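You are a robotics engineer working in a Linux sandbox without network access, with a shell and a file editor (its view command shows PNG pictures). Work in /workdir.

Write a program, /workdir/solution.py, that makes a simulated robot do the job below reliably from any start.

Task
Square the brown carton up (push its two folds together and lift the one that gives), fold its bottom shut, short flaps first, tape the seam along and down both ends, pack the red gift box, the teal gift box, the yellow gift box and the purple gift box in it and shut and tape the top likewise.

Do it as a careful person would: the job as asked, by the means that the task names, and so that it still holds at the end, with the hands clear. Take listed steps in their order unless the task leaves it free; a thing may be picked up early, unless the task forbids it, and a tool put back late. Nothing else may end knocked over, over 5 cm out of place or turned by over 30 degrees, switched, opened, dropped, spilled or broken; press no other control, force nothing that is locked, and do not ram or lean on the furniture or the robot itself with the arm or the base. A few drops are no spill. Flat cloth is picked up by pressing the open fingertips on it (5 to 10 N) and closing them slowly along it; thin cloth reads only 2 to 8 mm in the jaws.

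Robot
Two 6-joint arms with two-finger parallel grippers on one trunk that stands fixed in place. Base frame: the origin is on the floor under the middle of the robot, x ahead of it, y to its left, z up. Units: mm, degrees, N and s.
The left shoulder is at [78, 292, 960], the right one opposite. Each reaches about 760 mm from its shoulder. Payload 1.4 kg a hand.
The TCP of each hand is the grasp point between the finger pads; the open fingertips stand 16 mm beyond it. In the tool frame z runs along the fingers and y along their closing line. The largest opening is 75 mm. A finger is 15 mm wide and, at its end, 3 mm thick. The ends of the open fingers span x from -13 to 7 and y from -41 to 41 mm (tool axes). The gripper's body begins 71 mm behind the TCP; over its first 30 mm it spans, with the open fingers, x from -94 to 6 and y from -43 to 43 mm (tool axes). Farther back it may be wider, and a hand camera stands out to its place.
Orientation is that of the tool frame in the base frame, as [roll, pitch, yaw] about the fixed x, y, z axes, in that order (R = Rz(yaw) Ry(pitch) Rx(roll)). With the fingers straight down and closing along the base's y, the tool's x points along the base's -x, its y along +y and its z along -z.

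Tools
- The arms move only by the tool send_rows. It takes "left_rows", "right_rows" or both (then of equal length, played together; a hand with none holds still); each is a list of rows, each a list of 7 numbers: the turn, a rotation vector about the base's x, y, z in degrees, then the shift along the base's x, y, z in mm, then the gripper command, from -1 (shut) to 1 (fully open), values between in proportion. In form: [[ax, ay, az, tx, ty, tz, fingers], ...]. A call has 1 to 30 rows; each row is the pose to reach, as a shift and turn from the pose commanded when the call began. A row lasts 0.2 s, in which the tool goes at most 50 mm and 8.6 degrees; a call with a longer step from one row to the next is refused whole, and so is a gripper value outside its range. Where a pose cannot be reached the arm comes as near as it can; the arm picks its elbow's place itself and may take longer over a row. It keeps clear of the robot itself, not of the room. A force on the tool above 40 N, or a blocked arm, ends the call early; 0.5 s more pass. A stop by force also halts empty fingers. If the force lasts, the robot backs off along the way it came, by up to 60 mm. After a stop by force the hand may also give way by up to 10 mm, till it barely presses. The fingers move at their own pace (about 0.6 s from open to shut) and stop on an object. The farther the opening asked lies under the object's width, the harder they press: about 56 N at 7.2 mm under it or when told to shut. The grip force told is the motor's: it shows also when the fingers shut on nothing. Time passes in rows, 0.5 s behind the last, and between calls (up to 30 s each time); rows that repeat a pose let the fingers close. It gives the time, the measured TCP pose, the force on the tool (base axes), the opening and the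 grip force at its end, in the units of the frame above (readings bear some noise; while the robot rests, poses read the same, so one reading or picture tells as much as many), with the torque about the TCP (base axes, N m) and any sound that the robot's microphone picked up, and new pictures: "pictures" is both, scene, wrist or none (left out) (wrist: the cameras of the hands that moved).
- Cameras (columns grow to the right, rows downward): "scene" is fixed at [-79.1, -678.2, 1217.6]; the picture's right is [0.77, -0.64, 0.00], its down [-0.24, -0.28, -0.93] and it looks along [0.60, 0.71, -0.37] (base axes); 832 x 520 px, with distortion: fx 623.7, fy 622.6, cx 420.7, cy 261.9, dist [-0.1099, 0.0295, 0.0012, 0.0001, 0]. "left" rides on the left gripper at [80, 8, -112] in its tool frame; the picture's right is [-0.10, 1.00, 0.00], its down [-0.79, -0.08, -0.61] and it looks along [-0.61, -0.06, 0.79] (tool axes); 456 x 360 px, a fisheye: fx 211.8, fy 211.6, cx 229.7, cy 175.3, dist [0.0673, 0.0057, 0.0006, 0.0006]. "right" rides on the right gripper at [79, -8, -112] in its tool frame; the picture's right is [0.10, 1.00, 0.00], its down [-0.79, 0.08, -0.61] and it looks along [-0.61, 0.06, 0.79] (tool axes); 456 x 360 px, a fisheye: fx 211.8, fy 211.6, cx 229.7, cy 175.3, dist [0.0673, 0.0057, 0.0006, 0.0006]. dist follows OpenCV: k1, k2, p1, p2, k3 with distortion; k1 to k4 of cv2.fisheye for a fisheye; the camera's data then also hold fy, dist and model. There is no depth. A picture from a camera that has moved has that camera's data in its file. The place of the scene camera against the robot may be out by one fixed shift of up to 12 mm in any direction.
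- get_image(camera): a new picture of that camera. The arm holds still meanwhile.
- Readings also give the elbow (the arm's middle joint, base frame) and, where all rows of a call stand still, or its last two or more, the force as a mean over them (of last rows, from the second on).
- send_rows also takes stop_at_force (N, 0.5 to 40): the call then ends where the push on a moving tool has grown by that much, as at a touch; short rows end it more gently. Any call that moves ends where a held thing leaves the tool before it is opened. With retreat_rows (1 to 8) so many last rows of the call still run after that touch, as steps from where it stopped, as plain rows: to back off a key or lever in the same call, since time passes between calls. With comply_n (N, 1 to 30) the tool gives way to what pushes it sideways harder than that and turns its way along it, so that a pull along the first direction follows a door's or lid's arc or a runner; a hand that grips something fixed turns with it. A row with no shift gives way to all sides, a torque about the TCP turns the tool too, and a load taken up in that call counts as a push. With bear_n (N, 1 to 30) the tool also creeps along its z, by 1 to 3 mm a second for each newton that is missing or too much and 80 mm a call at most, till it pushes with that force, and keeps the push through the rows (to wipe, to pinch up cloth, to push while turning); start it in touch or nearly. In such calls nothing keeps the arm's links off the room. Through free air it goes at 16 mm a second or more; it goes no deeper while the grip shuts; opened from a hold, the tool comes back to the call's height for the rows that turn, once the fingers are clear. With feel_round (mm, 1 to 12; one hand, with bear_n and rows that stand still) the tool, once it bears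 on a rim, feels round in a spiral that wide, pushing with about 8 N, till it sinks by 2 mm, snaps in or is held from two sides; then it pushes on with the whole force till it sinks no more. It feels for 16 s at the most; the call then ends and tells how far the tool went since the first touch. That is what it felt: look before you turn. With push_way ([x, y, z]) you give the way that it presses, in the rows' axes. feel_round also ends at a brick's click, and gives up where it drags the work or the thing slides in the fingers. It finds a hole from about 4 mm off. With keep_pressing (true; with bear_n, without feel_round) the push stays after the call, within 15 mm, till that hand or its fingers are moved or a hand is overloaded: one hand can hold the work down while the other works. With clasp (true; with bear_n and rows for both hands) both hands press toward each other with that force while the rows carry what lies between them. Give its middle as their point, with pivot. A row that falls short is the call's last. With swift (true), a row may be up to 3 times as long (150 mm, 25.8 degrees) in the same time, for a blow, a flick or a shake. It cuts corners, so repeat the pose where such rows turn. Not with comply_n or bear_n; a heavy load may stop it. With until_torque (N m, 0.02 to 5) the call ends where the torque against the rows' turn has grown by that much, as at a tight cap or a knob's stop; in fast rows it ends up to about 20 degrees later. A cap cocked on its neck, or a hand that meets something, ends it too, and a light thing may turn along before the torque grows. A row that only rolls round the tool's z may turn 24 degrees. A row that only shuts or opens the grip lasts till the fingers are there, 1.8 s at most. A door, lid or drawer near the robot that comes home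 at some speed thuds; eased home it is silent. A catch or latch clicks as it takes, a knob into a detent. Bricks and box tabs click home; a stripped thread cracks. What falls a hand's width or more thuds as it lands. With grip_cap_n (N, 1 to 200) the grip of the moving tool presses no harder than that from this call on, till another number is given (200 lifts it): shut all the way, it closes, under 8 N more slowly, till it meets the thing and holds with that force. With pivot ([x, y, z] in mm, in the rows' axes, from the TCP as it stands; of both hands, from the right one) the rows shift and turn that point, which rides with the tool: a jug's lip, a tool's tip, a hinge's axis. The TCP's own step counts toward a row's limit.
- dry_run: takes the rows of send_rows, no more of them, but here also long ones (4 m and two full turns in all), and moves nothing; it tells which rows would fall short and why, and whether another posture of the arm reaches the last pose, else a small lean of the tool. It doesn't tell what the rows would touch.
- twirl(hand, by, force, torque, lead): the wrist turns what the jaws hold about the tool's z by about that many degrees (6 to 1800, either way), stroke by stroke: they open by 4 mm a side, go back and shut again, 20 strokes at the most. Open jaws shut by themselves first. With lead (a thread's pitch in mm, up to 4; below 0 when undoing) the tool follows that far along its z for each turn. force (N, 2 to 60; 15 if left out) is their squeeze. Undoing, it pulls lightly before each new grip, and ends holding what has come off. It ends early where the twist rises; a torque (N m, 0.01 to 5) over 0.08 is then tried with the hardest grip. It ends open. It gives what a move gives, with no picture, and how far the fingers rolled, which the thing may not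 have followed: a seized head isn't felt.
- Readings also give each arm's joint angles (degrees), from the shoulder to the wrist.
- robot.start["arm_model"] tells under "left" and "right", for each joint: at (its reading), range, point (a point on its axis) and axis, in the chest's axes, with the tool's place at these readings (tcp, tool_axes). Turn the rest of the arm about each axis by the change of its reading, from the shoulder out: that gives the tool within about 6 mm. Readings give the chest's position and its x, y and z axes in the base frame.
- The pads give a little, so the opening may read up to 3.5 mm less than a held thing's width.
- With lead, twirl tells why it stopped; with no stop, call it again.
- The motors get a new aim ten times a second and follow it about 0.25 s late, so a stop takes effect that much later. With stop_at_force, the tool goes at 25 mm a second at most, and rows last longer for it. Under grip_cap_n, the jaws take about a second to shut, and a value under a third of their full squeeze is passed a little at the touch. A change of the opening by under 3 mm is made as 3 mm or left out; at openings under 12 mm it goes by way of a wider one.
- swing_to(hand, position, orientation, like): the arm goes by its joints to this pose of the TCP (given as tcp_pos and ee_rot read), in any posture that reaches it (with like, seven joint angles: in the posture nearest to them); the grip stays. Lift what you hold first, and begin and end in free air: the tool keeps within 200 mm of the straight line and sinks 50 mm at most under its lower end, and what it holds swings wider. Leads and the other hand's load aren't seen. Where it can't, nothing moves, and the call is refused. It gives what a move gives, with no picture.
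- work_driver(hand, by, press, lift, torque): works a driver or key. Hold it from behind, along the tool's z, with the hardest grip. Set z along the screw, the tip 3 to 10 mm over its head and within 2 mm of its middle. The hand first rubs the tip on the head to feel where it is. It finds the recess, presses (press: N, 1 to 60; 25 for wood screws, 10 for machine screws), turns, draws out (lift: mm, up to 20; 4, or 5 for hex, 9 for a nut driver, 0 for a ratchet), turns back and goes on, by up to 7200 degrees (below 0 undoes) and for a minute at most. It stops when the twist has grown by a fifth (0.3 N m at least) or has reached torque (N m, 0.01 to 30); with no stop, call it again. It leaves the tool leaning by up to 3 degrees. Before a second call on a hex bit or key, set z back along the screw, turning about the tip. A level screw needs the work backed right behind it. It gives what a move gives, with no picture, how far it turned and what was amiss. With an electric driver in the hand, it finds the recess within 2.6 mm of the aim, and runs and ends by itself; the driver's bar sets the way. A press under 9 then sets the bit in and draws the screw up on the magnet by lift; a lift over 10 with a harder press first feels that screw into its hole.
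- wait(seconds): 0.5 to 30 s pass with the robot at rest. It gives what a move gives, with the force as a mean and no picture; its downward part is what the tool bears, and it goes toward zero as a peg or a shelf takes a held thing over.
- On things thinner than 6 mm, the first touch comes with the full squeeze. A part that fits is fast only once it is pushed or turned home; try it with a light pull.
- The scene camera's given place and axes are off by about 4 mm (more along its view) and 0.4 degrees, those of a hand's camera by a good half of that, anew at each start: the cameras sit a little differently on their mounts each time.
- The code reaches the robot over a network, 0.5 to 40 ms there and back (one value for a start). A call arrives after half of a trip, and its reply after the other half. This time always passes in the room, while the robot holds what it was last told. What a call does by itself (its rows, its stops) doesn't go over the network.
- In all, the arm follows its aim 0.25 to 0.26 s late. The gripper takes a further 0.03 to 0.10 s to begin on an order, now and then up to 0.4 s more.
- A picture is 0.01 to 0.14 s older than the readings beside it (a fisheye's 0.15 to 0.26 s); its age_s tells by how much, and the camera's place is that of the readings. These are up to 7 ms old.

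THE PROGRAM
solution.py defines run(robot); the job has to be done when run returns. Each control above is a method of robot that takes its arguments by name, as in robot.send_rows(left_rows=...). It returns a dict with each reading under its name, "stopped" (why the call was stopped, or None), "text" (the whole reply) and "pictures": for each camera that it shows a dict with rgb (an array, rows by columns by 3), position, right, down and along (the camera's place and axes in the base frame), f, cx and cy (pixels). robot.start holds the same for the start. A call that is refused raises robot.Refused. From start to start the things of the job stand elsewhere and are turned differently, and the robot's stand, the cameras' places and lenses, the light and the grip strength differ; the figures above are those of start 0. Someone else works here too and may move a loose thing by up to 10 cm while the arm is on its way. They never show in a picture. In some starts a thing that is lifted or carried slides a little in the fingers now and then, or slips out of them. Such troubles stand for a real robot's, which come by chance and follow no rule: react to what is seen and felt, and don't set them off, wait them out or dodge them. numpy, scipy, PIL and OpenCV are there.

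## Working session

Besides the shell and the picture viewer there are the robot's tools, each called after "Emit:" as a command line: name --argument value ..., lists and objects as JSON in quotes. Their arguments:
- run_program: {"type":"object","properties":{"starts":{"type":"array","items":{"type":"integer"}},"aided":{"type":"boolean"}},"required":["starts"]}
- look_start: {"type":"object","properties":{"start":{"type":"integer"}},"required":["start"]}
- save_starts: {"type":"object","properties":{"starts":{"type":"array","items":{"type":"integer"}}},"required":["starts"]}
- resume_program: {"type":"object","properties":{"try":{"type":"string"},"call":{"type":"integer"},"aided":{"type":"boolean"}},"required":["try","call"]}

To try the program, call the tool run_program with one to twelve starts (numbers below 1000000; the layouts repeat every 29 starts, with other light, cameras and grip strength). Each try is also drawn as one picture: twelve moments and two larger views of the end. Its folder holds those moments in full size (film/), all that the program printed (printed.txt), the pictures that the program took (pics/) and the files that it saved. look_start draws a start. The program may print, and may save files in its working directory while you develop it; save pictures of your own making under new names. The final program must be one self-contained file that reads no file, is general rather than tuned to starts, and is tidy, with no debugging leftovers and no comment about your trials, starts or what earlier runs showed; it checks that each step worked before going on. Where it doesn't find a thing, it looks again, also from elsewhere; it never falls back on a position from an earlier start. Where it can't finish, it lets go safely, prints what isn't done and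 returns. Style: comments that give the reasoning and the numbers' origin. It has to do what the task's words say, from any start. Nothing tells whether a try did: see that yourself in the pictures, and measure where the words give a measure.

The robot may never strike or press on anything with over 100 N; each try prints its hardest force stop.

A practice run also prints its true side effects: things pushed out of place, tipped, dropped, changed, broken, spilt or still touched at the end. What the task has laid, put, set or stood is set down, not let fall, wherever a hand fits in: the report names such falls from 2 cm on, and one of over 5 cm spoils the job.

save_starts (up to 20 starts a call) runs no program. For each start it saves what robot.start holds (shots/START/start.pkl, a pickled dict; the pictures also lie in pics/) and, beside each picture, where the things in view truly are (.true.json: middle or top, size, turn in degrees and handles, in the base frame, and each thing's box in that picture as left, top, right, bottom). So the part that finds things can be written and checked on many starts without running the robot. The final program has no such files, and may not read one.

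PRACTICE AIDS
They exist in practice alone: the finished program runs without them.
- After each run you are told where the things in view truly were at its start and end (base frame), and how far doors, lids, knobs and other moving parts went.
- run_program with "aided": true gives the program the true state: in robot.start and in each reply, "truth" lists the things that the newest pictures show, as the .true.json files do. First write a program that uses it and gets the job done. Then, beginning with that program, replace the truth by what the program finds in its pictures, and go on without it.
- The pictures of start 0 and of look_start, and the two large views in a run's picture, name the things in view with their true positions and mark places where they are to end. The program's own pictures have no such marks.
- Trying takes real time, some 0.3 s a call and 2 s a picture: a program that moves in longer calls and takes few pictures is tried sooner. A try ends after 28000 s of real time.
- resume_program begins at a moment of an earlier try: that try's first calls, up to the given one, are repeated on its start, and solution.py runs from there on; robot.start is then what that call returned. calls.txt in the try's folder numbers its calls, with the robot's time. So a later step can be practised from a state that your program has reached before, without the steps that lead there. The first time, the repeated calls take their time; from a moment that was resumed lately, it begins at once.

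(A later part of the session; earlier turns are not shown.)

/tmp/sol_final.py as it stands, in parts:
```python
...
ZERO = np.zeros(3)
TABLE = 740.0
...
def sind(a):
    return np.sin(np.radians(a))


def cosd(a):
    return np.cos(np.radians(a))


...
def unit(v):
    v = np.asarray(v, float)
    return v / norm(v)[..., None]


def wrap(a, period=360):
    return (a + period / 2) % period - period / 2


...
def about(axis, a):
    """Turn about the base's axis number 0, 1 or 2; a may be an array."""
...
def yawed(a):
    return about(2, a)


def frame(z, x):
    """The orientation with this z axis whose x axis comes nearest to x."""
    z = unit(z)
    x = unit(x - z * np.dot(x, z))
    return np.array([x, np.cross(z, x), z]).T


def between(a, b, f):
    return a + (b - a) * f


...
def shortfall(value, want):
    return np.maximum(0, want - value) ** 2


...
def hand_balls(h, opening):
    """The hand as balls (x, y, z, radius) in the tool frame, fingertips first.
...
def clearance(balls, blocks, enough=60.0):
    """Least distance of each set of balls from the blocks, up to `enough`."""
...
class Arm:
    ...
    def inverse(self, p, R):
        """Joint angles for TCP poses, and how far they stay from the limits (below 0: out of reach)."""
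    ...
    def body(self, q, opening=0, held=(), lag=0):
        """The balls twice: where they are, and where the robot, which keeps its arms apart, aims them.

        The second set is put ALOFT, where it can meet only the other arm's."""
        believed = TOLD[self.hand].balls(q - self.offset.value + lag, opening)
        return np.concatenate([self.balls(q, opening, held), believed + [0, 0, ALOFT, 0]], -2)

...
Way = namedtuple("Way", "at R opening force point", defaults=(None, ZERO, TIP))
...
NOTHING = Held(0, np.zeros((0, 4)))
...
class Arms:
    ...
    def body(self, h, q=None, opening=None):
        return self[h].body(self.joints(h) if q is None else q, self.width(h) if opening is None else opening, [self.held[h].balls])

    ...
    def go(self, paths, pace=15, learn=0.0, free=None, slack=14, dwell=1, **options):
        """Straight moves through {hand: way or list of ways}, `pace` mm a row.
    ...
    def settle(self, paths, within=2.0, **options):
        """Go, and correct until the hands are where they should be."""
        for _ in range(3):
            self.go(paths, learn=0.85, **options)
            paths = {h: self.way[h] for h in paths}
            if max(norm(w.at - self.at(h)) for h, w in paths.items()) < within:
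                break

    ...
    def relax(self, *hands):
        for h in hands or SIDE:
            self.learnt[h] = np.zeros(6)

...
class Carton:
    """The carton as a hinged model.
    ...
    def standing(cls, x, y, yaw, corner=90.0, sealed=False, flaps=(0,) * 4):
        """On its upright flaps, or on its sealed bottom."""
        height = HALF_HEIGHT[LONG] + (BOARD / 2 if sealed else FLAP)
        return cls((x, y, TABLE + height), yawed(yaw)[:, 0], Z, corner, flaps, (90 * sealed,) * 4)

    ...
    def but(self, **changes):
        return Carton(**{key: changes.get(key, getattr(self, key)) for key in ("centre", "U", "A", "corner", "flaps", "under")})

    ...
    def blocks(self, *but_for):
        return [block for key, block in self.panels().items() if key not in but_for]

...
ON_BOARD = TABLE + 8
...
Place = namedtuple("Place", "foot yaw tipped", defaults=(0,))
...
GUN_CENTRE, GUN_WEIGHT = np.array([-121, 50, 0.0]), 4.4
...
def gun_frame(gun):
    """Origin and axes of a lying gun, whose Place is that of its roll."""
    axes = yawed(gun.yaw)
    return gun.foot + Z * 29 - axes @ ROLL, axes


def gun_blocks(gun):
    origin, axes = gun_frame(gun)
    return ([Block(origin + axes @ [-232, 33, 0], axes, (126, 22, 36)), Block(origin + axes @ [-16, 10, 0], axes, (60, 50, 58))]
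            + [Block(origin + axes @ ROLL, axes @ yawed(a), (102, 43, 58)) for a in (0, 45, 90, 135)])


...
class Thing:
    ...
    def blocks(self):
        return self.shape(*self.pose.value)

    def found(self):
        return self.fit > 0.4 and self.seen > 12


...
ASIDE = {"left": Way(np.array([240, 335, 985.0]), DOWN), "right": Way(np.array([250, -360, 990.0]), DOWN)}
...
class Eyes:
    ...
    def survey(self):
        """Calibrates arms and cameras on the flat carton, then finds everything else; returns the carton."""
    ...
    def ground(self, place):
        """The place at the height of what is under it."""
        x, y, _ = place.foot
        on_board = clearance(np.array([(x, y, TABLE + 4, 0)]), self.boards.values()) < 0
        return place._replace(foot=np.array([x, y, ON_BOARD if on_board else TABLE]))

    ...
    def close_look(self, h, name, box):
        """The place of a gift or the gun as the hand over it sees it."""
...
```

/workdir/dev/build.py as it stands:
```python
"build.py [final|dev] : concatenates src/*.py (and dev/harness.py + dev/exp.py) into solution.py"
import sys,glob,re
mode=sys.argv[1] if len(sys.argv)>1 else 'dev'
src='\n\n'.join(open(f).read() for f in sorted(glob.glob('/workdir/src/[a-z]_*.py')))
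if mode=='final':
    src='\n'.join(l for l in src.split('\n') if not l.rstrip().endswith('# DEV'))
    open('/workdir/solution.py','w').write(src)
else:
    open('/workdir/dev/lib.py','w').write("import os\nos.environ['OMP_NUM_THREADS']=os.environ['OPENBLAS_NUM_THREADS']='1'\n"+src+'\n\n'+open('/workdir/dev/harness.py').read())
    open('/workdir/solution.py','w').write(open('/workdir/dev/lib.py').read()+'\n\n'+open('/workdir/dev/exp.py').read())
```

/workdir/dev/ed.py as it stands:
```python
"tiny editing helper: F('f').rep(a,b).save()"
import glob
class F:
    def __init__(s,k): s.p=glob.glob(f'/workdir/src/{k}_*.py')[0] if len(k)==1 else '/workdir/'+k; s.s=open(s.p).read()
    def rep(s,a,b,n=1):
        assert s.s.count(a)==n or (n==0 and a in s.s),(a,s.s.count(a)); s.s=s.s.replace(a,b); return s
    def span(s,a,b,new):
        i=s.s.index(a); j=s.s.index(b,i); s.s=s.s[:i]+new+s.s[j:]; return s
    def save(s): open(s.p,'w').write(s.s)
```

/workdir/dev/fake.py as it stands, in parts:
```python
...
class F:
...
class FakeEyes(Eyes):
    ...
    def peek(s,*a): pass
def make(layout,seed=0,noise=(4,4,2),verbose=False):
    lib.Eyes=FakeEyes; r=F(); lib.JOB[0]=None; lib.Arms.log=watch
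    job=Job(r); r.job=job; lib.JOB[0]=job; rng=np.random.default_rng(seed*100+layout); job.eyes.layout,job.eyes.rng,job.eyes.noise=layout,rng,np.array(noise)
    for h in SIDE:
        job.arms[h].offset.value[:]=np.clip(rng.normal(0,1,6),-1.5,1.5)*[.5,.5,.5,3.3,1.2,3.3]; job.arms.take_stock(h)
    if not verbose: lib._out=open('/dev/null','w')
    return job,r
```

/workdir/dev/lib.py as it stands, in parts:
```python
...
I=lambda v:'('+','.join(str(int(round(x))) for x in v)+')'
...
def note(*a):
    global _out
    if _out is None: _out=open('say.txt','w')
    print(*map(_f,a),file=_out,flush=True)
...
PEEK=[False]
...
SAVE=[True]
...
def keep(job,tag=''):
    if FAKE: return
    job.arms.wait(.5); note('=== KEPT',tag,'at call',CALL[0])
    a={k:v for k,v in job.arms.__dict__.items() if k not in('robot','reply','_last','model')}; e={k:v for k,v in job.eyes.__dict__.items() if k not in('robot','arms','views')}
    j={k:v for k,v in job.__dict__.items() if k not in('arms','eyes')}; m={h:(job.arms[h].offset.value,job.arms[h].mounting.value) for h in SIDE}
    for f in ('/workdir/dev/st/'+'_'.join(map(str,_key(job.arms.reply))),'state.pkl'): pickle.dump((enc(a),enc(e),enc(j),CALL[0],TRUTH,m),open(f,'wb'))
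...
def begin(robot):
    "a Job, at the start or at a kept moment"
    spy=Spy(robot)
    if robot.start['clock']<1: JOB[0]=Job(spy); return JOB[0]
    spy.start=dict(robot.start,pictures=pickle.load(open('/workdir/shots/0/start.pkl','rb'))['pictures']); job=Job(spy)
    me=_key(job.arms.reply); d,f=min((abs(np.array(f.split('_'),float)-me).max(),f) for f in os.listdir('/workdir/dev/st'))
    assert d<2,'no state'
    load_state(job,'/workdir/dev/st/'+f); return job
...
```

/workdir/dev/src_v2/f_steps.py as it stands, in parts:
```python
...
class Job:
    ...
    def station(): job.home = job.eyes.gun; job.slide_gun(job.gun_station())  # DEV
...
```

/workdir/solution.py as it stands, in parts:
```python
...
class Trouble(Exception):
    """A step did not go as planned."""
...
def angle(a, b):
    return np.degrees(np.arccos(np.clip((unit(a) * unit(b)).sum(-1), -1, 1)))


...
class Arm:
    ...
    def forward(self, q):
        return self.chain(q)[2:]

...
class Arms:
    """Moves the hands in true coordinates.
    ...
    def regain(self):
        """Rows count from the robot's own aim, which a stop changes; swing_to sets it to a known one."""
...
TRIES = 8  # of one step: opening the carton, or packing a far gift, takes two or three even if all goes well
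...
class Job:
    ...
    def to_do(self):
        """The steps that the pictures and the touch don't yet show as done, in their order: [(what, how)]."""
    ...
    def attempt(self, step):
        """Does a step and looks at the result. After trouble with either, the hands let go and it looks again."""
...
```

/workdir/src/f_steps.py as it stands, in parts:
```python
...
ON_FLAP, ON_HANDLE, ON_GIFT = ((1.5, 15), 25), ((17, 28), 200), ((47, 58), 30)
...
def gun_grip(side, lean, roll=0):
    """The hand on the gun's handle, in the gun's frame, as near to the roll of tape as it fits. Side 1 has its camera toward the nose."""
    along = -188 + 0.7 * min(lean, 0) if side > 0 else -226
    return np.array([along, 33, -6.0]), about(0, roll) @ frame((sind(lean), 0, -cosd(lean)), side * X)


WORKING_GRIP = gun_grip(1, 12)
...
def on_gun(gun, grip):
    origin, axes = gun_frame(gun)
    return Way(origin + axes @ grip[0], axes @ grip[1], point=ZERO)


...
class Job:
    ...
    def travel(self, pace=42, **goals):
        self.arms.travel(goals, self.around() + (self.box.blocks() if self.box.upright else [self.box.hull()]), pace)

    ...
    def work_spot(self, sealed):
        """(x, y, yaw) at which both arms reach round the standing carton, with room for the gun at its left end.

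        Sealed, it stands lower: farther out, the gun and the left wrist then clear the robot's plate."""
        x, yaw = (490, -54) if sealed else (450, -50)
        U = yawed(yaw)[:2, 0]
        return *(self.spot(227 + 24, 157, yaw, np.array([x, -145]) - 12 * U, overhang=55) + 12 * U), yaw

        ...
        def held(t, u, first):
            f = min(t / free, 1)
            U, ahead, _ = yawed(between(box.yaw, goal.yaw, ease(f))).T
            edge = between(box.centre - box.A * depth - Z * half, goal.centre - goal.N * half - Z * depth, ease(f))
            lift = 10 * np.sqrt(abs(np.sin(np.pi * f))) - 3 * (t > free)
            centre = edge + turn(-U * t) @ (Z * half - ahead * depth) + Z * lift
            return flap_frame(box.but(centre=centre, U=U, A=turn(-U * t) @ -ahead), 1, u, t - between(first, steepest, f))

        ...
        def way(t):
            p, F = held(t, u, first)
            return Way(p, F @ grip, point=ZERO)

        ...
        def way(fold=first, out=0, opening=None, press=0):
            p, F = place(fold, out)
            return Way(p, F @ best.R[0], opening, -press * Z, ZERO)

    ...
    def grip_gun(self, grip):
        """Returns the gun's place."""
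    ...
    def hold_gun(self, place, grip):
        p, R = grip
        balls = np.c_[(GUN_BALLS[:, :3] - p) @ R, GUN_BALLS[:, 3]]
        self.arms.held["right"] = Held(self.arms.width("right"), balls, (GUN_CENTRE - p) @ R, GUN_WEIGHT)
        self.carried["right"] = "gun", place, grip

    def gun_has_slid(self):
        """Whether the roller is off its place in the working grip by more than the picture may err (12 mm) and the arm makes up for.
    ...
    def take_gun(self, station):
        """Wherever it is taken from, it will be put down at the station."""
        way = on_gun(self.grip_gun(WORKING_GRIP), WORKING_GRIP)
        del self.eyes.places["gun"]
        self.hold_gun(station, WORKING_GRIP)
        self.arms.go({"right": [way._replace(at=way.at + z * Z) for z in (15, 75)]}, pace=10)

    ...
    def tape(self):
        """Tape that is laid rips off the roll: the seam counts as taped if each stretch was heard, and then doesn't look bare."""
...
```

```bash
cd /workdir/dev && cat > e_tmp.py <<'E'
from ed import F
f=F('f')
f.span('''    """The hand on the gun's handle''',"WORKING_GRIP =",'''    """The hand on the gun's handle, in the gun's frame, as near to the roll of tape as it fits. Side 1 has its camera toward the nose.

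    Rolled about the handle, it grips less deep, or the lower finger would meet the table."""
    along, rolled = -188 + 0.7 * min(lean, 0) if side > 0 else -226, about(0, roll)
    return [along, 33, 0] + rolled[:, 2] * (0.3 * abs(roll) - 6), rolled @ frame((sind(lean), 0, -cosd(lean)), side * X)


''')
f.rep("""WORKING_GRIP = gun_grip(1, 12)
""","""WORKING_GRIP = gun_grip(1, 12)
# Ways to move the lying gun: (cost, side, lean, roll, the share of the way that is gone). Leaning back, rolling the gun and
# stopping short are for the end of the arm's reach; on side -1, the fingers' broad backs would then meet the roll of tape.
GUN_MOVES = sorted((3 * abs(roll) - 2 * min(lean, 0) + 300 * (1 - share), side, lean, roll, share)
                   for side, lean, roll, share in product((-1, 1), range(-24, 33, 8), range(-36, 37, 9), (1, 0.65, 0.35))
                   if side > 0 or lean >= 0 and abs(roll) < 10)
""")
f.span("def on_gun(gun, grip):","# The gifts go into",'''def on_gun(gun, grip, up=0, opening=None):
    """The hand in this grip on the lying gun, or drawn up from it along the pads."""
    origin, axes = gun_frame(gun)
    R = axes @ grip[1]
    return Way(origin + axes @ grip[0] + up * unit(Z - R[:, 1] * R[2, 1]), R, opening, point=ZERO)


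''')
f.rep("((17, 28), 200)","((17, 38), 200)").rep("(they are 3.5, 22 and 54 mm thick)","(a flap is 3.5 mm thick, the handle 22 by 36, a gift 54)")
f.rep("""# What the jaws read on a thing (a flap is 3.5 mm thick, the handle 22 by 36, a gift 54), and the force of the grip: 200 is all there is.""","""# What the jaws read on a flap (3.5 mm thick), the handle (22 by 36) and a gift (54), and the force of the grip: 200 is all there is.""")
f.span("    def grip_gun(self","    def hold_gun(self",'''    def grip_gun(self, grip):
        """Returns the gun's place."""
        arms, eyes = self.arms, self.eyes
        self.travel(right=on_gun(eyes.places["gun"], grip, 75, 56), left=ASIDE["left"])
        arms.settle({"right": on_gun(eyes.close_look("right", "gun", self.box), grip, 45)})
        place = eyes.close_look("right", "gun", self.box)
        self.home = self.home or place
        arms.settle({"right": on_gun(place, grip)}, pace=12)
        self.eyes.peek('right')  # DEV
        arms.grip({"right": on_gun(place, grip)}, *ON_HANDLE)
        return place

    def leave_gun(self, place, grip):
        arms = self.arms
        arms.held["right"], self.eyes.places["gun"] = NOTHING, place
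        self.carried.pop("right", None)
        arms.go({"right": on_gun(place, grip, -3)}, pace=4)
        arms.go({"right": on_gun(place, grip, 0, 52)}, dwell=3)
        arms.relax()
        arms.go({"right": on_gun(place, grip, 70)})

    def slide_gun(self, goal):
        """Slide and turn the lying gun to a place on its board, or as far toward it as one grip reaches."""
        def moments(start, side, lean, roll, share):
            """The jaws roll the gun as they shut, and the hand rights it on the way."""
            yaw = goal.yaw + wrap(start.yaw - goal.yaw)
            return [(Place(between(start.foot, goal.foot, f * share), between(yaw, goal.yaw, f * share)),
                     gun_grip(side, lean, roll * (1 - f))) for f in np.linspace(0, 1, 7)]

        least = np.inf
        for cost, *move in GUN_MOVES:
            if cost < least:
                margin = self.gun_margins(moments(self.eyes.places["gun"], *move)).min()
                cost += shortfall(margin, 12) + 10 * shortfall(margin, 2)
                if cost < least:
                    least, best = cost, move
        note('slide', float(least), best, self.gun_margins(moments(self.eyes.places["gun"], *best)), self.eyes.places["gun"])  # DEV
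        start = self.grip_gun(gun_grip(*best[:3]))
        path = moments(start, *best)
        up, bearing = (40, GUN_WEIGHT) if best[2] or start.foot[2] < ON_BOARD else (0, 2.5)  # lifted, it clears the board's edge
        self.arms.go({"right": [on_gun(*moment, up)._replace(force=bearing * Z) for moment in path]}, pace=9)
        self.eyes.peek('right') if up else 0  # DEV
        self.leave_gun(self.eyes.ground(path[-1][0]), path[-1][1])

    def return_gun(self):
        if self.home and "gun" in self.eyes.places:
            self.slide_gun(self.home)

    def gun_margins(self, moments):
        """How far the arm is from its limits and from the carton, on the gun and over it, for each (place, grip)."""
        arm, ways = self.arms["right"], [on_gun(*moment, up) for moment in moments for up in (0, 75)]
        q, margins = arm.inverse(np.array([way.at for way in ways]), np.array([way.R for way in ways]))
        return np.minimum(margins, clearance(arm.body(q, 56), self.box.blocks())).reshape(-1, 2).min(1)

    def gun_station(self):
        """Where the gun must lie for the working grip, which the last joint can't turn to as the gun is found."""
        gun = self.home or self.eyes.places["gun"]
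        backs, yaws = np.array(list(product(range(0, 141, 20), range(10, 81, 3)))).T
        moments = [(Place(gun.foot - back * yawed(gun.yaw)[:, 0], yaw), WORKING_GRIP) for back, yaw in zip(backs, yaws)]
        return moments[np.argmin(shortfall(self.gun_margins(moments), 9) + backs / 20 + yaws / 10)][0]

''')
f.span("    def take_gun(self","    def gun(self",'''    def take_gun(self, station):
        """Wherever it is taken from, it will be put down at the station."""
        place = self.grip_gun(WORKING_GRIP)
        del self.eyes.places["gun"]
        self.hold_gun(station, WORKING_GRIP)
        self.arms.go({"right": [on_gun(place, WORKING_GRIP, up) for up in (15, 75)]}, pace=10)

    def put_gun(self):
        arms = self.arms
        for _ in range(2):  # level in the hand, it may turn under its weight on the way
            self.gun_has_slid()
            _, place, grip = self.carried["right"]
            self.travel(pace=26, right=on_gun(place, grip, 75))
        arms.go({"right": on_gun(place, grip, 25)}, learn=0.8)
        arms.go({"right": on_gun(place, grip, 8)}, pace=8, learn=0.8)
        arms.go({"right": on_gun(place, grip)}, pace=4)
        self.leave_gun(place, grip)

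''')
f.rep("self.gun_margins([gun])[0] < 3","self.gun_margins([(gun, WORKING_GRIP)])[0] < 3")
f.save()
E
sed -n '/    def put_gun/,/    def gun(self/p' ../src/f_steps.py | grep DEV; python3 e_tmp.py && python3 build.py && cp /tmp/sol_final.py ../solution.py && cat > t42.py <<'E'
from fake import *
g=Place(np.array([500,-500,ON_BOARD]),0); bad=[]
for _,side,lean,roll,share in GUN_MOVES:
    if share<1: continue
    c=[]
    for up in (0,15,30,45):
        w=on_gun(g,gun_grip(side,lean,roll),up); b=hand_balls('right',56).copy(); b[:,:3]=b[:,:3]@w.R.T+w.at
        c.append((clearance(b,gun_blocks(g)[1:]),clearance(b,gun_blocks(g)[:1]),(b[:,2]-b[:,3]).min()-ON_BOARD))
    c=np.min(c,0)
    if c[0]<8 or c[1]<3 or c[2]<-2: print(side,lean,roll,c.round())
E
python3 t42.py; cat > t44.py <<'E'
from fake import *
job,r=make(2); job.box=job.eyes.survey(); job.box=Carton.standing(*job.work_spot(False),90,False).but(flaps=(90,90,48,48))
xs,ys=range(400,721,80),range(-750,-349,80)
for yaw in (-60,0,30,60,90,120,150):
    P=[Place(np.array([x,y,TABLE]),yaw) for x in xs for y in ys]; M={}
    for _,side,lean,roll,share in GUN_MOVES:
        if share==1: M[side,lean,roll]=job.gun_margins([(p,gun_grip(side,lean,roll)) for p in P])
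    b=lambda f:np.max([m for k,m in M.items() if f(*k)],0)>0
    A=[b(lambda s,l,r:l>=0 and abs(r)<=9),b(lambda s,l,r:abs(r)<=18),b(lambda s,l,r:abs(r)<=27),b(lambda s,l,r:True)]
    c=np.select(A,['o','1','2','3'],'.').reshape(len(xs),len(ys)); print(yaw,' '.join(''.join(r) for r in c))
E
python3 t44.py
```

```text
1 24 0 [21.  2.  6.]
1 32 0 [20. -5.  6.]
-1 0 -9 [ 5. 13.  5.]
1 32 -9 [20. -5.  4.]
1 32 9 [20. -5.  4.]
1 32 -18 [20. -5.  3.]
1 32 18 [20. -5.  3.]
1 32 -27 [20. -5.  2.]
1 32 27 [20. -5.  2.]
1 32 -36 [20. -3.  1.]
1 32 36 [20. -3.  1.]
-60 oooooo ooooo2 ooooo. oooo3. ..ooo1
0 oooooo oooooo oooooo .ooooo ...ooo
30 1ooooo 2ooooo 31oooo .31ooo ..33oo
60 2ooooo 31oooo .32ooo ..321o ....33
90 .11ooo .311oo ..311o ...322 ......
120 ..1ooo ..211o ...311 .....3 ......
150 .211oo ...111 .....2 ...... ......
```

```bash
cd /workdir/dev && cat > e_tmp.py <<'E'
from ed import F
F('f').rep("if side > 0 or lean >= 0 and abs(roll) < 10)","if (lean < 32 if side > 0 else lean >= 0 and abs(roll) < 10))").rep("""# Ways to move the lying gun: (cost, side, lean, roll, the share of the way that is gone). Leaning back, rolling the gun and
# stopping short are for the end of the arm's reach; on side -1, the fingers' broad backs would then meet the roll of tape.""",
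"""# Ways to move the lying gun: (cost, side, lean, roll, the share of the way that is gone). Leaning back, rolling the gun and
# stopping short are for the end of the arm's reach. Grips in which the fingers' broad backs would meet the gun are left out.""").save()
E
python3 e_tmp.py; cp exp.py exp_whole.py; cat > exp.py <<'E'
# rehearsal of the recovery: the program itself opens the fingers on the way
START=int(os.getcwd().split('start')[-1]) if 'start' in os.getcwd() else 0
RNG=np.random.default_rng(START+7); DROPS={'gun':3*(START%3!=2),'gift':4*(START%3==2)}; COUNT={}
_play=Arms.play
def play(s,tracks,**k):
    job=JOB[0]; names=[f.function for f in __import__('inspect').stack(0)]
    for h in list(COUNT):
        if h not in job.carried: del COUNT[h]
    for h,(name,_,_) in (job.carried.items() if job and 'let_go' not in names else ()):
        kind='gun' if name=='gun' else 'gift'; phase='put_gun' in names
        if h not in COUNT or COUNT[h][0]!=phase:
            COUNT[h]=[phase,(RNG.integers(16,48) if phase else RNG.integers(4,28)) if kind=='gun' else RNG.integers(4,50),RNG.random()<(0.65 if kind=='gun' else .55)]
        if h in tracks and DROPS[kind] and COUNT[h][2] and not job.tied:
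            n=len(tracks[h])
            if 0<=COUNT[h][1]<n and 'release' not in names and 'leave_gun' not in names:
                r=COUNT[h][1]; DROPS[kind]-=1; COUNT[h][2]=False
                T={g:t[np.minimum(np.arange(r+4),len(t)-1)].copy() for g,t in tracks.items()}; T[h][r:,6]=min(s.held[h].width+16,75)
                p,R=s[h].forward(T[h][r,:6]+s[h].offset.value); note('DROP',name,h,'row',r,names[1:4],I(p+R@s.held[h].centre),'tilt',round(angle(R[:,2],-Z)))
                _play(s,T); T={g:np.tile(t[-1],(5,1)) for g,t in T.items()}; T[h][:,6]=0
                try: _play(s,T)
                finally: s.regain()
                raise Trouble('not dropped?')
            COUNT[h][1]-=n
    return _play(s,tracks,**k)
Arms.play=play
def run(robot):
    job=begin(robot); PEEK[0]=True; SAVE[0]=True; tries=Counter()
    try:
        if job.box is None: job.box=job.eyes.survey()
        while steps:=job.to_do():
            what,how=steps[0]; tries[what]+=1
            if tries[what]>TRIES: raise Trouble('too many tries')
            note('==',what); job.attempt(how); keep(job,what)
        note('DONE')
    except Trouble as t: note('GIVE UP',t); job.eyes.peek('scene','right','left')
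E
python3 build.py && python3 -m py_compile ../solution.py && timeout 570 python3 all.py all
```

```text
0 [927s cpu69] long:ol1-5
1 [895s cpu64] long:ol1-7
2 [938s cpu61] long:ol1-7
3 [927s cpu56] long:ol1-7 tape2:gap8
4 [940s cpu51] tape:gap6 tape2:gap9
5 [890s cpu52] 
6 [906s cpu53] long:ol1-6
7 [906s cpu53] long:ol1-10 tape:gap9
8 [924s cpu54] long:ol1-5
9 [906s cpu54] 
10 [954s cpu60] long:ol1-4
11 [893s cpu51] long:ol1-6
12 [929s cpu65] long:ol1-8
13 [929s cpu51] long:ol1-11
14 [901s cpu61] long:ol1-5 top:ol1-5
15 [911s cpu68] long:ol1-5 tape:gap8
16 [904s cpu59] tape2:gap9
17 [934s cpu64] long:ol1-10 tape:gap5
```

Emit:
run_program --starts '[300,301,302,303,304,305,306,307,308,309,310,311]' --aided true

```text
start 300: the program ran to its end; ended at 1470 s after 830 calls; force stops 0; side effects: none; picture: runs/103_start300/film.png
truly, at the start (base frame, mm): red gift box middle [470.0, 170.0, 786.0], turned -87.0 degrees; brown carton inside top [457.0, -114.0, 818.0], turned -85.0 degrees; teal gift box middle [470.0, 70.0, 786.0], turned -94.0 degrees; yellow gift box middle [570.0, 170.0, 786.0], turned -92.0 degrees; purple gift box middle [570.0, 70.0, 786.0], turned -85.0 degrees; brown carton left bottom flap middle [413.0, -83.0, 748.0], turned to 0.0 degrees (shut 90.0, open 0.0); brown carton front bottom flap middle [413.0, -118.0, 742.0], turned to 0.1 degrees (shut 90.0, open 0.0); gift board middle [520.0, 120.0, 744.0], turned -90.0 degrees; brown carton left wall middle [498.0, -75.0, 748.0], turned to 2.0 degrees (shut 90.0, open 0.0); brown carton back bottom flap middle [426.0, -268.0, 751.0], turned to 0.0 degrees (shut 90.0, open 0.0); brown carton back wall middle [515.0, -259.0, 751.0], turned to 178.0 degrees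 (shut 90.0, open 0.0); brown carton left top flap middle [582.0, -67.0, 748.0], turned to 0.0 degrees (shut 90.0, open 0.0); brown carton front top flap middle [589.0, -102.0, 742.0], turned to 0.1 degrees (shut 90.0, open 0.0); brown carton back top flap middle [603.0, -251.0, 751.0], turned to 0.0 degrees (shut 90.0, open 0.0)
truly, at the end (base frame, mm): brown carton middle [546.0, -121.0, 792.0], turned -56.0 degrees; brown carton left top flap middle [442.0, -104.0, 839.0], turned to 90.0 degrees (shut 90.0, open 0.0); brown carton back top flap middle [452.0, -187.0, 843.0], turned to 90.2 degrees (shut 90.0, open 0.0); brown carton left wall middle [420.0, -73.0, 792.0], turned to 89.3 degrees (shut 90.0, open 0.0); brown carton back wall middle [420.0, -209.0, 792.0], turned to 90.7 degrees (shut 90.0, open 0.0); brown carton front top flap middle [515.0, -142.0, 843.0], turned to 90.3 degrees (shut 90.0, open 0.0); brown carton right top flap middle [525.0, -226.0, 839.0], turned to 90.9 degrees (shut 90.0, open 0.0); brown carton right wall middle [547.0, -257.0, 792.0], turned to 89.3 degrees (shut 90.0, open 0.0); gift board middle [520.0, 120.0, 744.0], turned -90.0 degrees
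truly, parts that move: brown carton left bottom flap turns from 90 (shut) to 0 (open) degrees: 0 at the start, 0 to 154.7 on the way, 89.7 at the end; brown carton front bottom flap turns from 90 (shut) to 0 (open) degrees: 0.1 at the start, -0.7 to 90.5 on the way, 90 at the end; brown carton left wall turns from 90 (shut) to 0 (open) degrees: 2 at the start, 2 to 135 on the way, 89.3 at the end; brown carton back bottom flap turns from 90 (shut) to 0 (open) degrees: 0 at the start, -14.5 to 90.5 on the way, 90 at the end; brown carton back wall turns from 90 (shut) to 0 (open) degrees: 178 at the start, 45 to 178 on the way, 90.7 at the end; brown carton left top flap turns from 90 (shut) to 0 (open) degrees: 0 at the start, -0.2 to 102.5 on the way, 90 at the end; brown carton front top flap turns from 90 (shut) to 0 (open) degrees: 0.1 at the start, -11.4 to 90.3 on the way, 90.3 at the end; brown carton back top flap turns from 90 (shut) to 0 (open) degrees: 0 at the start, -0.3 to 90.3 on the way, 90.2 at the end
Trouble: a move was cut short: stopped in row 8 (right hand): the held thing left the tool; the commanded pose is now the measured one
Trouble: a thing has slipped out of the fingers
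Trouble: a thing has slipped out of the fingers

start 301: the program ran to its end; ended at 1592 s after 898 calls; force stops 0; side effects: none; picture: runs/103_start301/film.png
truly, at the start (base frame, mm): red gift box middle [494.0, 54.0, 786.0], turned 10.0 degrees; brown carton inside top [486.0, -130.0, 818.0], turned -100.0 degrees; teal gift box middle [593.0, 66.0, 786.0], turned 3.0 degrees; yellow gift box middle [482.0, 153.0, 786.0], turned 5.0 degrees; purple gift box middle [581.0, 165.0, 786.0], turned 12.0 degrees; brown carton front bottom flap middle [442.0, -123.0, 742.0], turned to 0.0 degrees (shut 90.0, open 0.0); brown carton left bottom flap middle [452.0, -89.0, 748.0], turned to 0.0 degrees (shut 90.0, open 0.0); brown carton back bottom flap middle [417.0, -271.0, 751.0], turned to 0.0 degrees (shut 90.0, open 0.0); brown carton right bottom flap middle [415.0, -306.0, 744.0], turned to -0.0 degrees (shut 90.0, open 0.0); brown carton left wall middle [536.0, -103.0, 748.0], turned to 2.0 degrees (shut 90.0, open 0.0); gift board middle [537.0, 110.0, 744.0], turned 7.0 degrees; brown carton back wall middle [505.0, -286.0, 751.0], turned to 178.0 degrees (shut 90.0, open 0.0); brown carton right wall middle [499.0, -320.0, 744.0], turned to 2.0 degrees (shut 90.0, open 0.0); brown carton left top flap middle [619.0, -117.0, 748.0], turned to 0.0 degrees (shut 90.0, open 0.0); brown carton front top flap middle [617.0, -153.0, 742.0], turned to 0.0 degrees (shut 90.0, open 0.0); brown carton back top flap middle [592.0, -300.0, 751.0], turned to 0.0 degrees (shut 90.0, open 0.0)
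truly, at the end (base frame, mm): brown carton left top flap middle [442.0, -116.0, 839.0], turned to 90.0 degrees (shut 90.0, open 0.0); brown carton left wall middle [419.0, -85.0, 792.0], turned to 88.4 degrees (shut 90.0, open 0.0); brown carton back top flap middle [451.0, -201.0, 843.0], turned to 90.2 degrees (shut 90.0, open 0.0); brown carton back wall middle [420.0, -222.0, 792.0], turned to 91.6 degrees (shut 90.0, open 0.0); brown carton front top flap middle [513.0, -154.0, 843.0], turned to 90.3 degrees (shut 90.0, open 0.0); brown carton back bottom flap middle [451.0, -201.0, 742.0], turned to 90.0 degrees (shut 90.0, open 0.0); brown carton right top flap middle [523.0, -239.0, 838.0], turned to 92.1 degrees (shut 90.0, open 0.0); brown carton right wall middle [545.0, -270.0, 792.0], turned to 88.4 degrees (shut 90.0, open 0.0); gift board middle [537.0, 110.0, 744.0], turned 7.0 degrees
truly, parts that move: brown carton front bottom flap turns from 90 (shut) to 0 (open) degrees: 0 at the start, -0.7 to 90.4 on the way, 90.3 at the end; brown carton left bottom flap turns from 90 (shut) to 0 (open) degrees: 0 at the start, 0 to 152.8 on the way, 89.7 at the end; brown carton back bottom flap turns from 90 (shut) to 0 (open) degrees: 0 at the start, -11.1 to 90.4 on the way, 90 at the end; brown carton right bottom flap turns from 90 (shut) to 0 (open) degrees: -0 at the start, -3 to 151.8 on the way, 89.7 at the end; brown carton left wall turns from 90 (shut) to 0 (open) degrees: 2 at the start, 2 to 135 on the way, 88.4 at the end; brown carton back wall turns from 90 (shut) to 0 (open) degrees: 178 at the start, 45 to 178 on the way, 91.6 at the end; brown carton right wall turns from 90 (shut) to 0 (open) degrees: 2 at the start, 2 to 135 on the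 way, 88.4 at the end; brown carton left top flap turns from 90 (shut) to 0 (open) degrees: 0 at the start, 0 to 102.2 on the way, 90 at the end
Trouble: a thing has slipped out of the fingers
Trouble: not to be seen: gun
Trouble: no free way for the hands
Trouble: a thing has slipped out of the fingers
Trouble: a move was cut short: stopped in row 12 (right hand): the arm was blocked (hand on something outside); the commanded pose is now the measured one

start 302: the program ran to its end; ended at 1630 s after 1072 calls; force stops 0; side effects: gift teal was dropped, not set down; gift purple was dropped, not set down; gift red was dropped, not set down; gift yellow was dropped, not set down; red gift box was let fall 6 cm into its place; teal gift box was let fall 19 cm into its place; picture: runs/103_start302/film.png
truly, at the start (base frame, mm): brown carton middle [403.0, -191.0, 742.0], turned -79.0 degrees; red gift box middle [380.0, 2.0, 786.0], turned 3.0 degrees; brown carton inside top [359.0, -200.0, 818.0], turned -79.0 degrees; teal gift box middle [480.0, 2.0, 786.0], turned -4.0 degrees; yellow gift box middle [380.0, 102.0, 786.0], turned -2.0 degrees; purple gift box middle [480.0, 102.0, 786.0], turned 5.0 degrees; brown carton left bottom flap middle [313.0, -173.0, 748.0], turned to 0.0 degrees (shut 90.0, open 0.0); brown carton front bottom flap middle [316.0, -208.0, 742.0], turned to 0.0 degrees (shut 90.0, open 0.0); brown carton left wall middle [396.0, -157.0, 748.0], turned to 2.0 degrees (shut 90.0, open 0.0); gift board middle [430.0, 52.0, 744.0], turned 0.0 degrees; brown carton left top flap middle [480.0, -140.0, 748.0], turned to 0.0 degrees (shut 90.0, open 0.0); brown carton front top flap middle [490.0, -174.0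, 742.0], turned to 0.0 degrees (shut 90.0, open 0.0); brown carton back bottom flap middle [345.0, -355.0, 751.0], turned to 0.0 degrees (shut 90.0, open 0.0); brown carton back wall middle [432.0, -338.0, 751.0], turned to 178.0 degrees (shut 90.0, open 0.0); brown carton right bottom flap middle [356.0, -389.0, 744.0], turned to -0.0 degrees (shut 90.0, open 0.0); brown carton right wall middle [439.0, -373.0, 744.0], turned to 2.0 degrees (shut 90.0, open 0.0)
truly, at the end (base frame, mm): brown carton middle [633.0, -220.0, 792.0], turned -48.0 degrees; brown carton left top flap middle [524.0, -212.0, 858.0], turned to 60.0 degrees (shut 90.0, open 0.0); brown carton left wall middle [502.0, -188.0, 792.0], turned to 89.2 degrees (shut 90.0, open 0.0); gift board middle [430.0, 52.0, 744.0], turned 0.0 degrees; brown carton back top flap middle [519.0, -323.0, 881.0], turned to 0.3 degrees (shut 90.0, open 0.0); brown carton back wall middle [519.0, -323.0, 792.0], turned to 90.8 degrees (shut 90.0, open 0.0); brown carton front top flap middle [633.0, -220.0, 881.0], turned to 0.1 degrees (shut 90.0, open 0.0); brown carton back bottom flap middle [547.0, -298.0, 742.0], turned to 90.0 degrees (shut 90.0, open 0.0)
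truly, parts that move: brown carton left bottom flap turns from 90 (shut) to 0 (open) degrees: 0 at the start, -1.2 to 156.2 on the way, 89.7 at the end; brown carton front bottom flap turns from 90 (shut) to 0 (open) degrees: 0 at the start, -1.4 to 90.3 on the way, 90 at the end; brown carton left wall turns from 90 (shut) to 0 (open) degrees: 2 at the start, 2 to 135 on the way, 89.2 at the end; brown carton left top flap turns from 90 (shut) to 0 (open) degrees: 0 at the start, -0.5 to 101 on the way, 60 at the end; brown carton front top flap turns from 90 (shut) to 0 (open) degrees: 0 at the start, -11.9 to 11.6 on the way, 0.1 at the end; brown carton back bottom flap turns from 90 (shut) to 0 (open) degrees: 0 at the start, -13.6 to 90.4 on the way, 90 at the end; brown carton back wall turns from 90 (shut) to 0 (open) degrees: 178 at the start, 45 to 178 on the way, 90.8 at the end; brown carton right bottom flap turns from 90 (shut) to 0 (open) degrees: -0 at the start, -5.4 to 146 on the way, 89.7 at the end
Trouble: something is in the right hand's way
Trouble: a thing has slipped out of the fingers
Trouble: a thing has slipped out of the fingers
Trouble: a thing has slipped out of the fingers
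Trouble: something is in the right hand's way
Trouble: something is in the right hand's way
Trouble: something is in the right hand's way
Trouble: a thing has slipped out of the fingers
Trouble: a short flap is stuck
Trouble: a short flap is stuck
Trouble: a short flap is stuck
Trouble: a short flap is stuck
Trouble: a move was cut short: stopped in row 6 (left hand): the arm was blocked; the commanded pose is now the measured one
Trouble: a move was cut short: stopped in row 6 (left hand): the arm was blocked (hand on something outside); the commanded pose is now the measured one
Trouble: a short flap is stuck
Trouble: a move was cut short: stopped in row 6 (left hand): the arm was blocked (hand on something outside); the commanded pose is now the measured one
Trouble: a short flap is stuck
Trouble: something is in the right hand's way
Trouble: a short flap is stuck

start 303: the program ran to its end; ended at 1273 s after 712 calls; force stops 0; side effects: none; picture: runs/103_start303/film.png
truly, at the start (base frame, mm): red gift box middle [582.0, 63.0, 786.0], turned 108.0 degrees; brown carton inside top [475.0, -165.0, 818.0], turned -90.0 degrees; teal gift box middle [557.0, 160.0, 786.0], turned 101.0 degrees; yellow gift box middle [485.0, 38.0, 786.0], turned 103.0 degrees; purple gift box middle [460.0, 135.0, 786.0], turned 110.0 degrees; brown carton left bottom flap middle [435.0, -130.0, 748.0], turned to 0.0 degrees (shut 90.0, open 0.0); brown carton front bottom flap middle [431.0, -165.0, 742.0], turned to 0.0 degrees (shut 90.0, open 0.0); brown carton back bottom flap middle [431.0, -315.0, 751.0], turned to 0.0 degrees (shut 90.0, open 0.0); brown carton left wall middle [520.0, -130.0, 748.0], turned to 2.0 degrees (shut 90.0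, open 0.0); gift board middle [521.0, 99.0, 744.0], turned 105.0 degrees; brown carton right bottom flap middle [435.0, -350.0, 744.0], turned to -0.0 degrees (shut 90.0, open 0.0); brown carton back wall middle [520.0, -315.0, 751.0], turned to 178.0 degrees (shut 90.0, open 0.0); brown carton right wall middle [520.0, -350.0, 744.0], turned to 2.0 degrees (shut 90.0, open 0.0); brown carton left top flap middle [605.0, -130.0, 748.0], turned to 0.0 degrees (shut 90.0, open 0.0); brown carton front top flap middle [609.0, -165.0, 742.0], turned to 0.0 degrees (shut 90.0, open 0.0); brown carton back top flap middle [609.0, -315.0, 751.0], turned to 0.0 degrees (shut 90.0, open 0.0)
truly, at the end (base frame, mm): brown carton middle [549.0, -151.0, 792.0], turned -55.0 degrees; brown carton left top flap middle [447.0, -136.0, 839.0], turned to 90.0 degrees (shut 90.0, open 0.0); brown carton left wall middle [424.0, -105.0, 792.0], turned to 87.6 degrees (shut 90.0, open 0.0); brown carton back top flap middle [458.0, -221.0, 843.0], turned to 90.2 degrees (shut 90.0, open 0.0); brown carton back wall middle [426.0, -243.0, 792.0], turned to 92.4 degrees (shut 90.0, open 0.0); brown carton front top flap middle [518.0, -172.0, 843.0], turned to 90.3 degrees (shut 90.0, open 0.0); brown carton back bottom flap middle [458.0, -221.0, 742.0], turned to 90.0 degrees (shut 90.0, open 0.0); brown carton right top flap middle [529.0, -258.0, 839.0], turned to 90.9 degrees (shut 90.0, open 0.0); gift board middle [521.0, 99.0, 744.0], turned 105.0 degrees; brown carton right wall middle [551.0, -289.0, 792.0], turned to 87.6 degrees (shut 90.0, open 0.0)
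truly, parts that move: brown carton left bottom flap turns from 90 (shut) to 0 (open) degrees: 0 at the start, 0 to 152.5 on the way, 89.7 at the end; brown carton front bottom flap turns from 90 (shut) to 0 (open) degrees: 0 at the start, -1 to 90.3 on the way, 90 at the end; brown carton back bottom flap turns from 90 (shut) to 0 (open) degrees: 0 at the start, -11.2 to 90.3 on the way, 90 at the end; brown carton left wall turns from 90 (shut) to 0 (open) degrees: 2 at the start, 2 to 134.5 on the way, 87.6 at the end; brown carton right bottom flap turns from 90 (shut) to 0 (open) degrees: -0 at the start, -1.8 to 148.9 on the way, 89.7 at the end; brown carton back wall turns from 90 (shut) to 0 (open) degrees: 178 at the start, 45.5 to 178 on the way, 92.4 at the end; brown carton right wall turns from 90 (shut) to 0 (open) degrees: 2 at the start, 2 to 134.5 on the way, 87.6 at the end; brown carton left top flap turns from 90 (shut) to 0 (open) degrees: 0 at the start, 0 to 102.1 on the way, 90 at the end
Trouble: a thing has slipped out of the fingers

start 304: the program ran to its end; ended at 1504 s after 845 calls; force stops 0; side effects: none; picture: runs/103_start304/film.png
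truly, at the start (base frame, mm): red gift box middle [487.0, 185.0, 786.0], turned -85.0 degrees; brown carton inside top [470.0, -165.0, 818.0], turned -94.0 degrees; teal gift box middle [491.0, 85.0, 786.0], turned -92.0 degrees; yellow gift box middle [587.0, 189.0, 786.0], turned -90.0 degrees; purple gift box middle [591.0, 89.0, 786.0], turned -83.0 degrees; brown carton left bottom flap middle [432.0, -127.0, 748.0], turned to 0.0 degrees (shut 90.0, open 0.0); brown carton front bottom flap middle [425.0, -162.0, 742.0], turned to 0.0 degrees (shut 90.0, open 0.0); brown carton left wall middle [516.0, -133.0, 748.0], turned to 2.0 degrees (shut 90.0, open 0.0); brown carton back bottom flap middle [416.0, -311.0, 751.0], turned to 0.0 degrees (shut 90.0, open 0.0); gift board middle [539.0, 137.0, 744.0], turned -88.0 degrees; brown carton back wall middle [504.0, -317.0, 751.0], turned to 178.0 degrees (shut 90.0, open 0.0); brown carton left top flap middle [601.0, -138.0, 748.0], turned to 0.0 degrees (shut 90.0, open 0.0); brown carton front top flap middle [603.0, -173.0, 742.0], turned to 0.0 degrees (shut 90.0, open 0.0); brown carton back top flap middle [593.0, -323.0, 751.0], turned to 0.0 degrees (shut 90.0, open 0.0)
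truly, at the end (base frame, mm): brown carton middle [546.0, -114.0, 792.0], turned -53.0 degrees; brown carton left top flap middle [443.0, -102.0, 839.0], turned to 90.0 degrees (shut 90.0, open 0.0); brown carton back top flap middle [456.0, -187.0, 843.0], turned to 90.2 degrees (shut 90.0, open 0.0); brown carton left wall middle [419.0, -72.0, 792.0], turned to 88.1 degrees (shut 90.0, open 0.0); brown carton back wall middle [426.0, -209.0, 792.0], turned to 91.9 degrees (shut 90.0, open 0.0); brown carton front top flap middle [516.0, -137.0, 843.0], turned to 90.3 degrees (shut 90.0, open 0.0); brown carton right top flap middle [529.0, -222.0, 839.0], turned to 90.4 degrees (shut 90.0, open 0.0); brown carton right wall middle [553.0, -252.0, 792.0], turned to 88.1 degrees (shut 90.0, open 0.0); gift board middle [539.0, 137.0, 744.0], turned -88.0 degrees
truly, parts that move: brown carton left bottom flap turns from 90 (shut) to 0 (open) degrees: 0 at the start, 0 to 152.5 on the way, 89.7 at the end; brown carton front bottom flap turns from 90 (shut) to 0 (open) degrees: 0 at the start, -1 to 90.4 on the way, 90 at the end; brown carton left wall turns from 90 (shut) to 0 (open) degrees: 2 at the start, 2 to 135 on the way, 88.1 at the end; brown carton back bottom flap turns from 90 (shut) to 0 (open) degrees: 0 at the start, -11.3 to 90.4 on the way, 90 at the end; brown carton back wall turns from 90 (shut) to 0 (open) degrees: 178 at the start, 45 to 178 on the way, 91.9 at the end; brown carton left top flap turns from 90 (shut) to 0 (open) degrees: 0 at the start, 0 to 102.2 on the way, 90 at the end; brown carton front top flap turns from 90 (shut) to 0 (open) degrees: 0 at the start, -15.7 to 90.3 on the way, 90.3 at the end; brown carton back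 top flap turns from 90 (shut) to 0 (open) degrees: 0 at the start, 0 to 90.3 on the way, 90.2 at the end
Trouble: a thing has slipped out of the fingers
Trouble: a thing has slipped out of the fingers
Trouble: a thing has slipped out of the fingers

start 305: the program ran to its end; ended at 1411 s after 804 calls; force stops 0; side effects: gift teal was dropped, not set down; teal gift box was let fall 9 cm into its place; picture: runs/103_start305/film.png
truly, at the start (base frame, mm): red gift box middle [477.0, 124.0, 786.0], turned -87.0 degrees; brown carton inside top [449.0, -191.0, 818.0], turned -90.0 degrees; teal gift box middle [478.0, 24.0, 786.0], turned -94.0 degrees; yellow gift box middle [577.0, 125.0, 786.0], turned -92.0 degrees; purple gift box middle [578.0, 25.0, 786.0], turned -85.0 degrees; brown carton left bottom flap middle [409.0, -156.0, 748.0], turned to 0.0 degrees (shut 90.0, open 0.0); brown carton front bottom flap middle [405.0, -192.0, 742.0], turned to 0.0 degrees (shut 90.0, open 0.0); brown carton left wall middle [494.0, -156.0, 748.0], turned to 2.0 degrees (shut 90.0, open 0.0); brown carton back bottom flap middle [405.0, -341.0, 751.0], turned to 0.0 degrees (shut 90.0, open 0.0); gift board middle [527.0, 74.0, 744.0], turned -90.0 degrees; brown carton back wall middle [494.0, -341.0, 751.0], turned to 178.0 degrees (shut 90.0, open 0.0); brown carton left top flap middle [578.0, -156.0, 748.0], turned to 0.0 degrees (shut 90.0, open 0.0); brown carton front top flap middle [583.0, -191.0, 742.0], turned to 0.0 degrees (shut 90.0, open 0.0); brown carton back top flap middle [583.0, -341.0, 751.0], turned to 0.0 degrees (shut 90.0, open 0.0)
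truly, at the end (base frame, mm): brown carton middle [548.0, -166.0, 792.0], turned -56.0 degrees; brown carton left top flap middle [445.0, -150.0, 839.0], turned to 90.0 degrees (shut 90.0, open 0.0); brown carton left wall middle [423.0, -119.0, 792.0], turned to 88.4 degrees (shut 90.0, open 0.0); brown carton back top flap middle [455.0, -234.0, 843.0], turned to 90.2 degrees (shut 90.0, open 0.0); brown carton back wall middle [424.0, -256.0, 792.0], turned to 91.6 degrees (shut 90.0, open 0.0); brown carton front top flap middle [517.0, -187.0, 843.0], turned to 90.3 degrees (shut 90.0, open 0.0); brown carton right top flap middle [527.0, -272.0, 839.0], turned to 90.9 degrees (shut 90.0, open 0.0); gift board middle [527.0, 74.0, 744.0], turned -90.0 degrees; brown carton right wall middle [549.0, -303.0, 792.0], turned to 88.4 degrees (shut 90.0, open 0.0)
truly, parts that move: brown carton left bottom flap turns from 90 (shut) to 0 (open) degrees: 0 at the start, 0 to 154.9 on the way, 89.7 at the end; brown carton front bottom flap turns from 90 (shut) to 0 (open) degrees: 0 at the start, -1.1 to 90.4 on the way, 90 at the end; brown carton left wall turns from 90 (shut) to 0 (open) degrees: 2 at the start, 2 to 135 on the way, 88.4 at the end; brown carton back bottom flap turns from 90 (shut) to 0 (open) degrees: 0 at the start, -16 to 90.4 on the way, 90 at the end; brown carton back wall turns from 90 (shut) to 0 (open) degrees: 178 at the start, 45 to 178 on the way, 91.6 at the end; brown carton left top flap turns from 90 (shut) to 0 (open) degrees: 0 at the start, 0 to 101.7 on the way, 90 at the end; brown carton front top flap turns from 90 (shut) to 0 (open) degrees: 0 at the start, -14 to 90.3 on the way, 90.3 at the end; brown carton back top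 flap turns from 90 (shut) to 0 (open) degrees: 0 at the start, 0 to 90.3 on the way, 90.2 at the end
Trouble: a thing has slipped out of the fingers
Trouble: a thing has slipped out of the fingers
Trouble: a thing has slipped out of the fingers
Trouble: not dropped?

start 306: the program ran to its end; ended at 1678 s after 985 calls; force stops 0; side effects: none; picture: runs/103_start306/film.png
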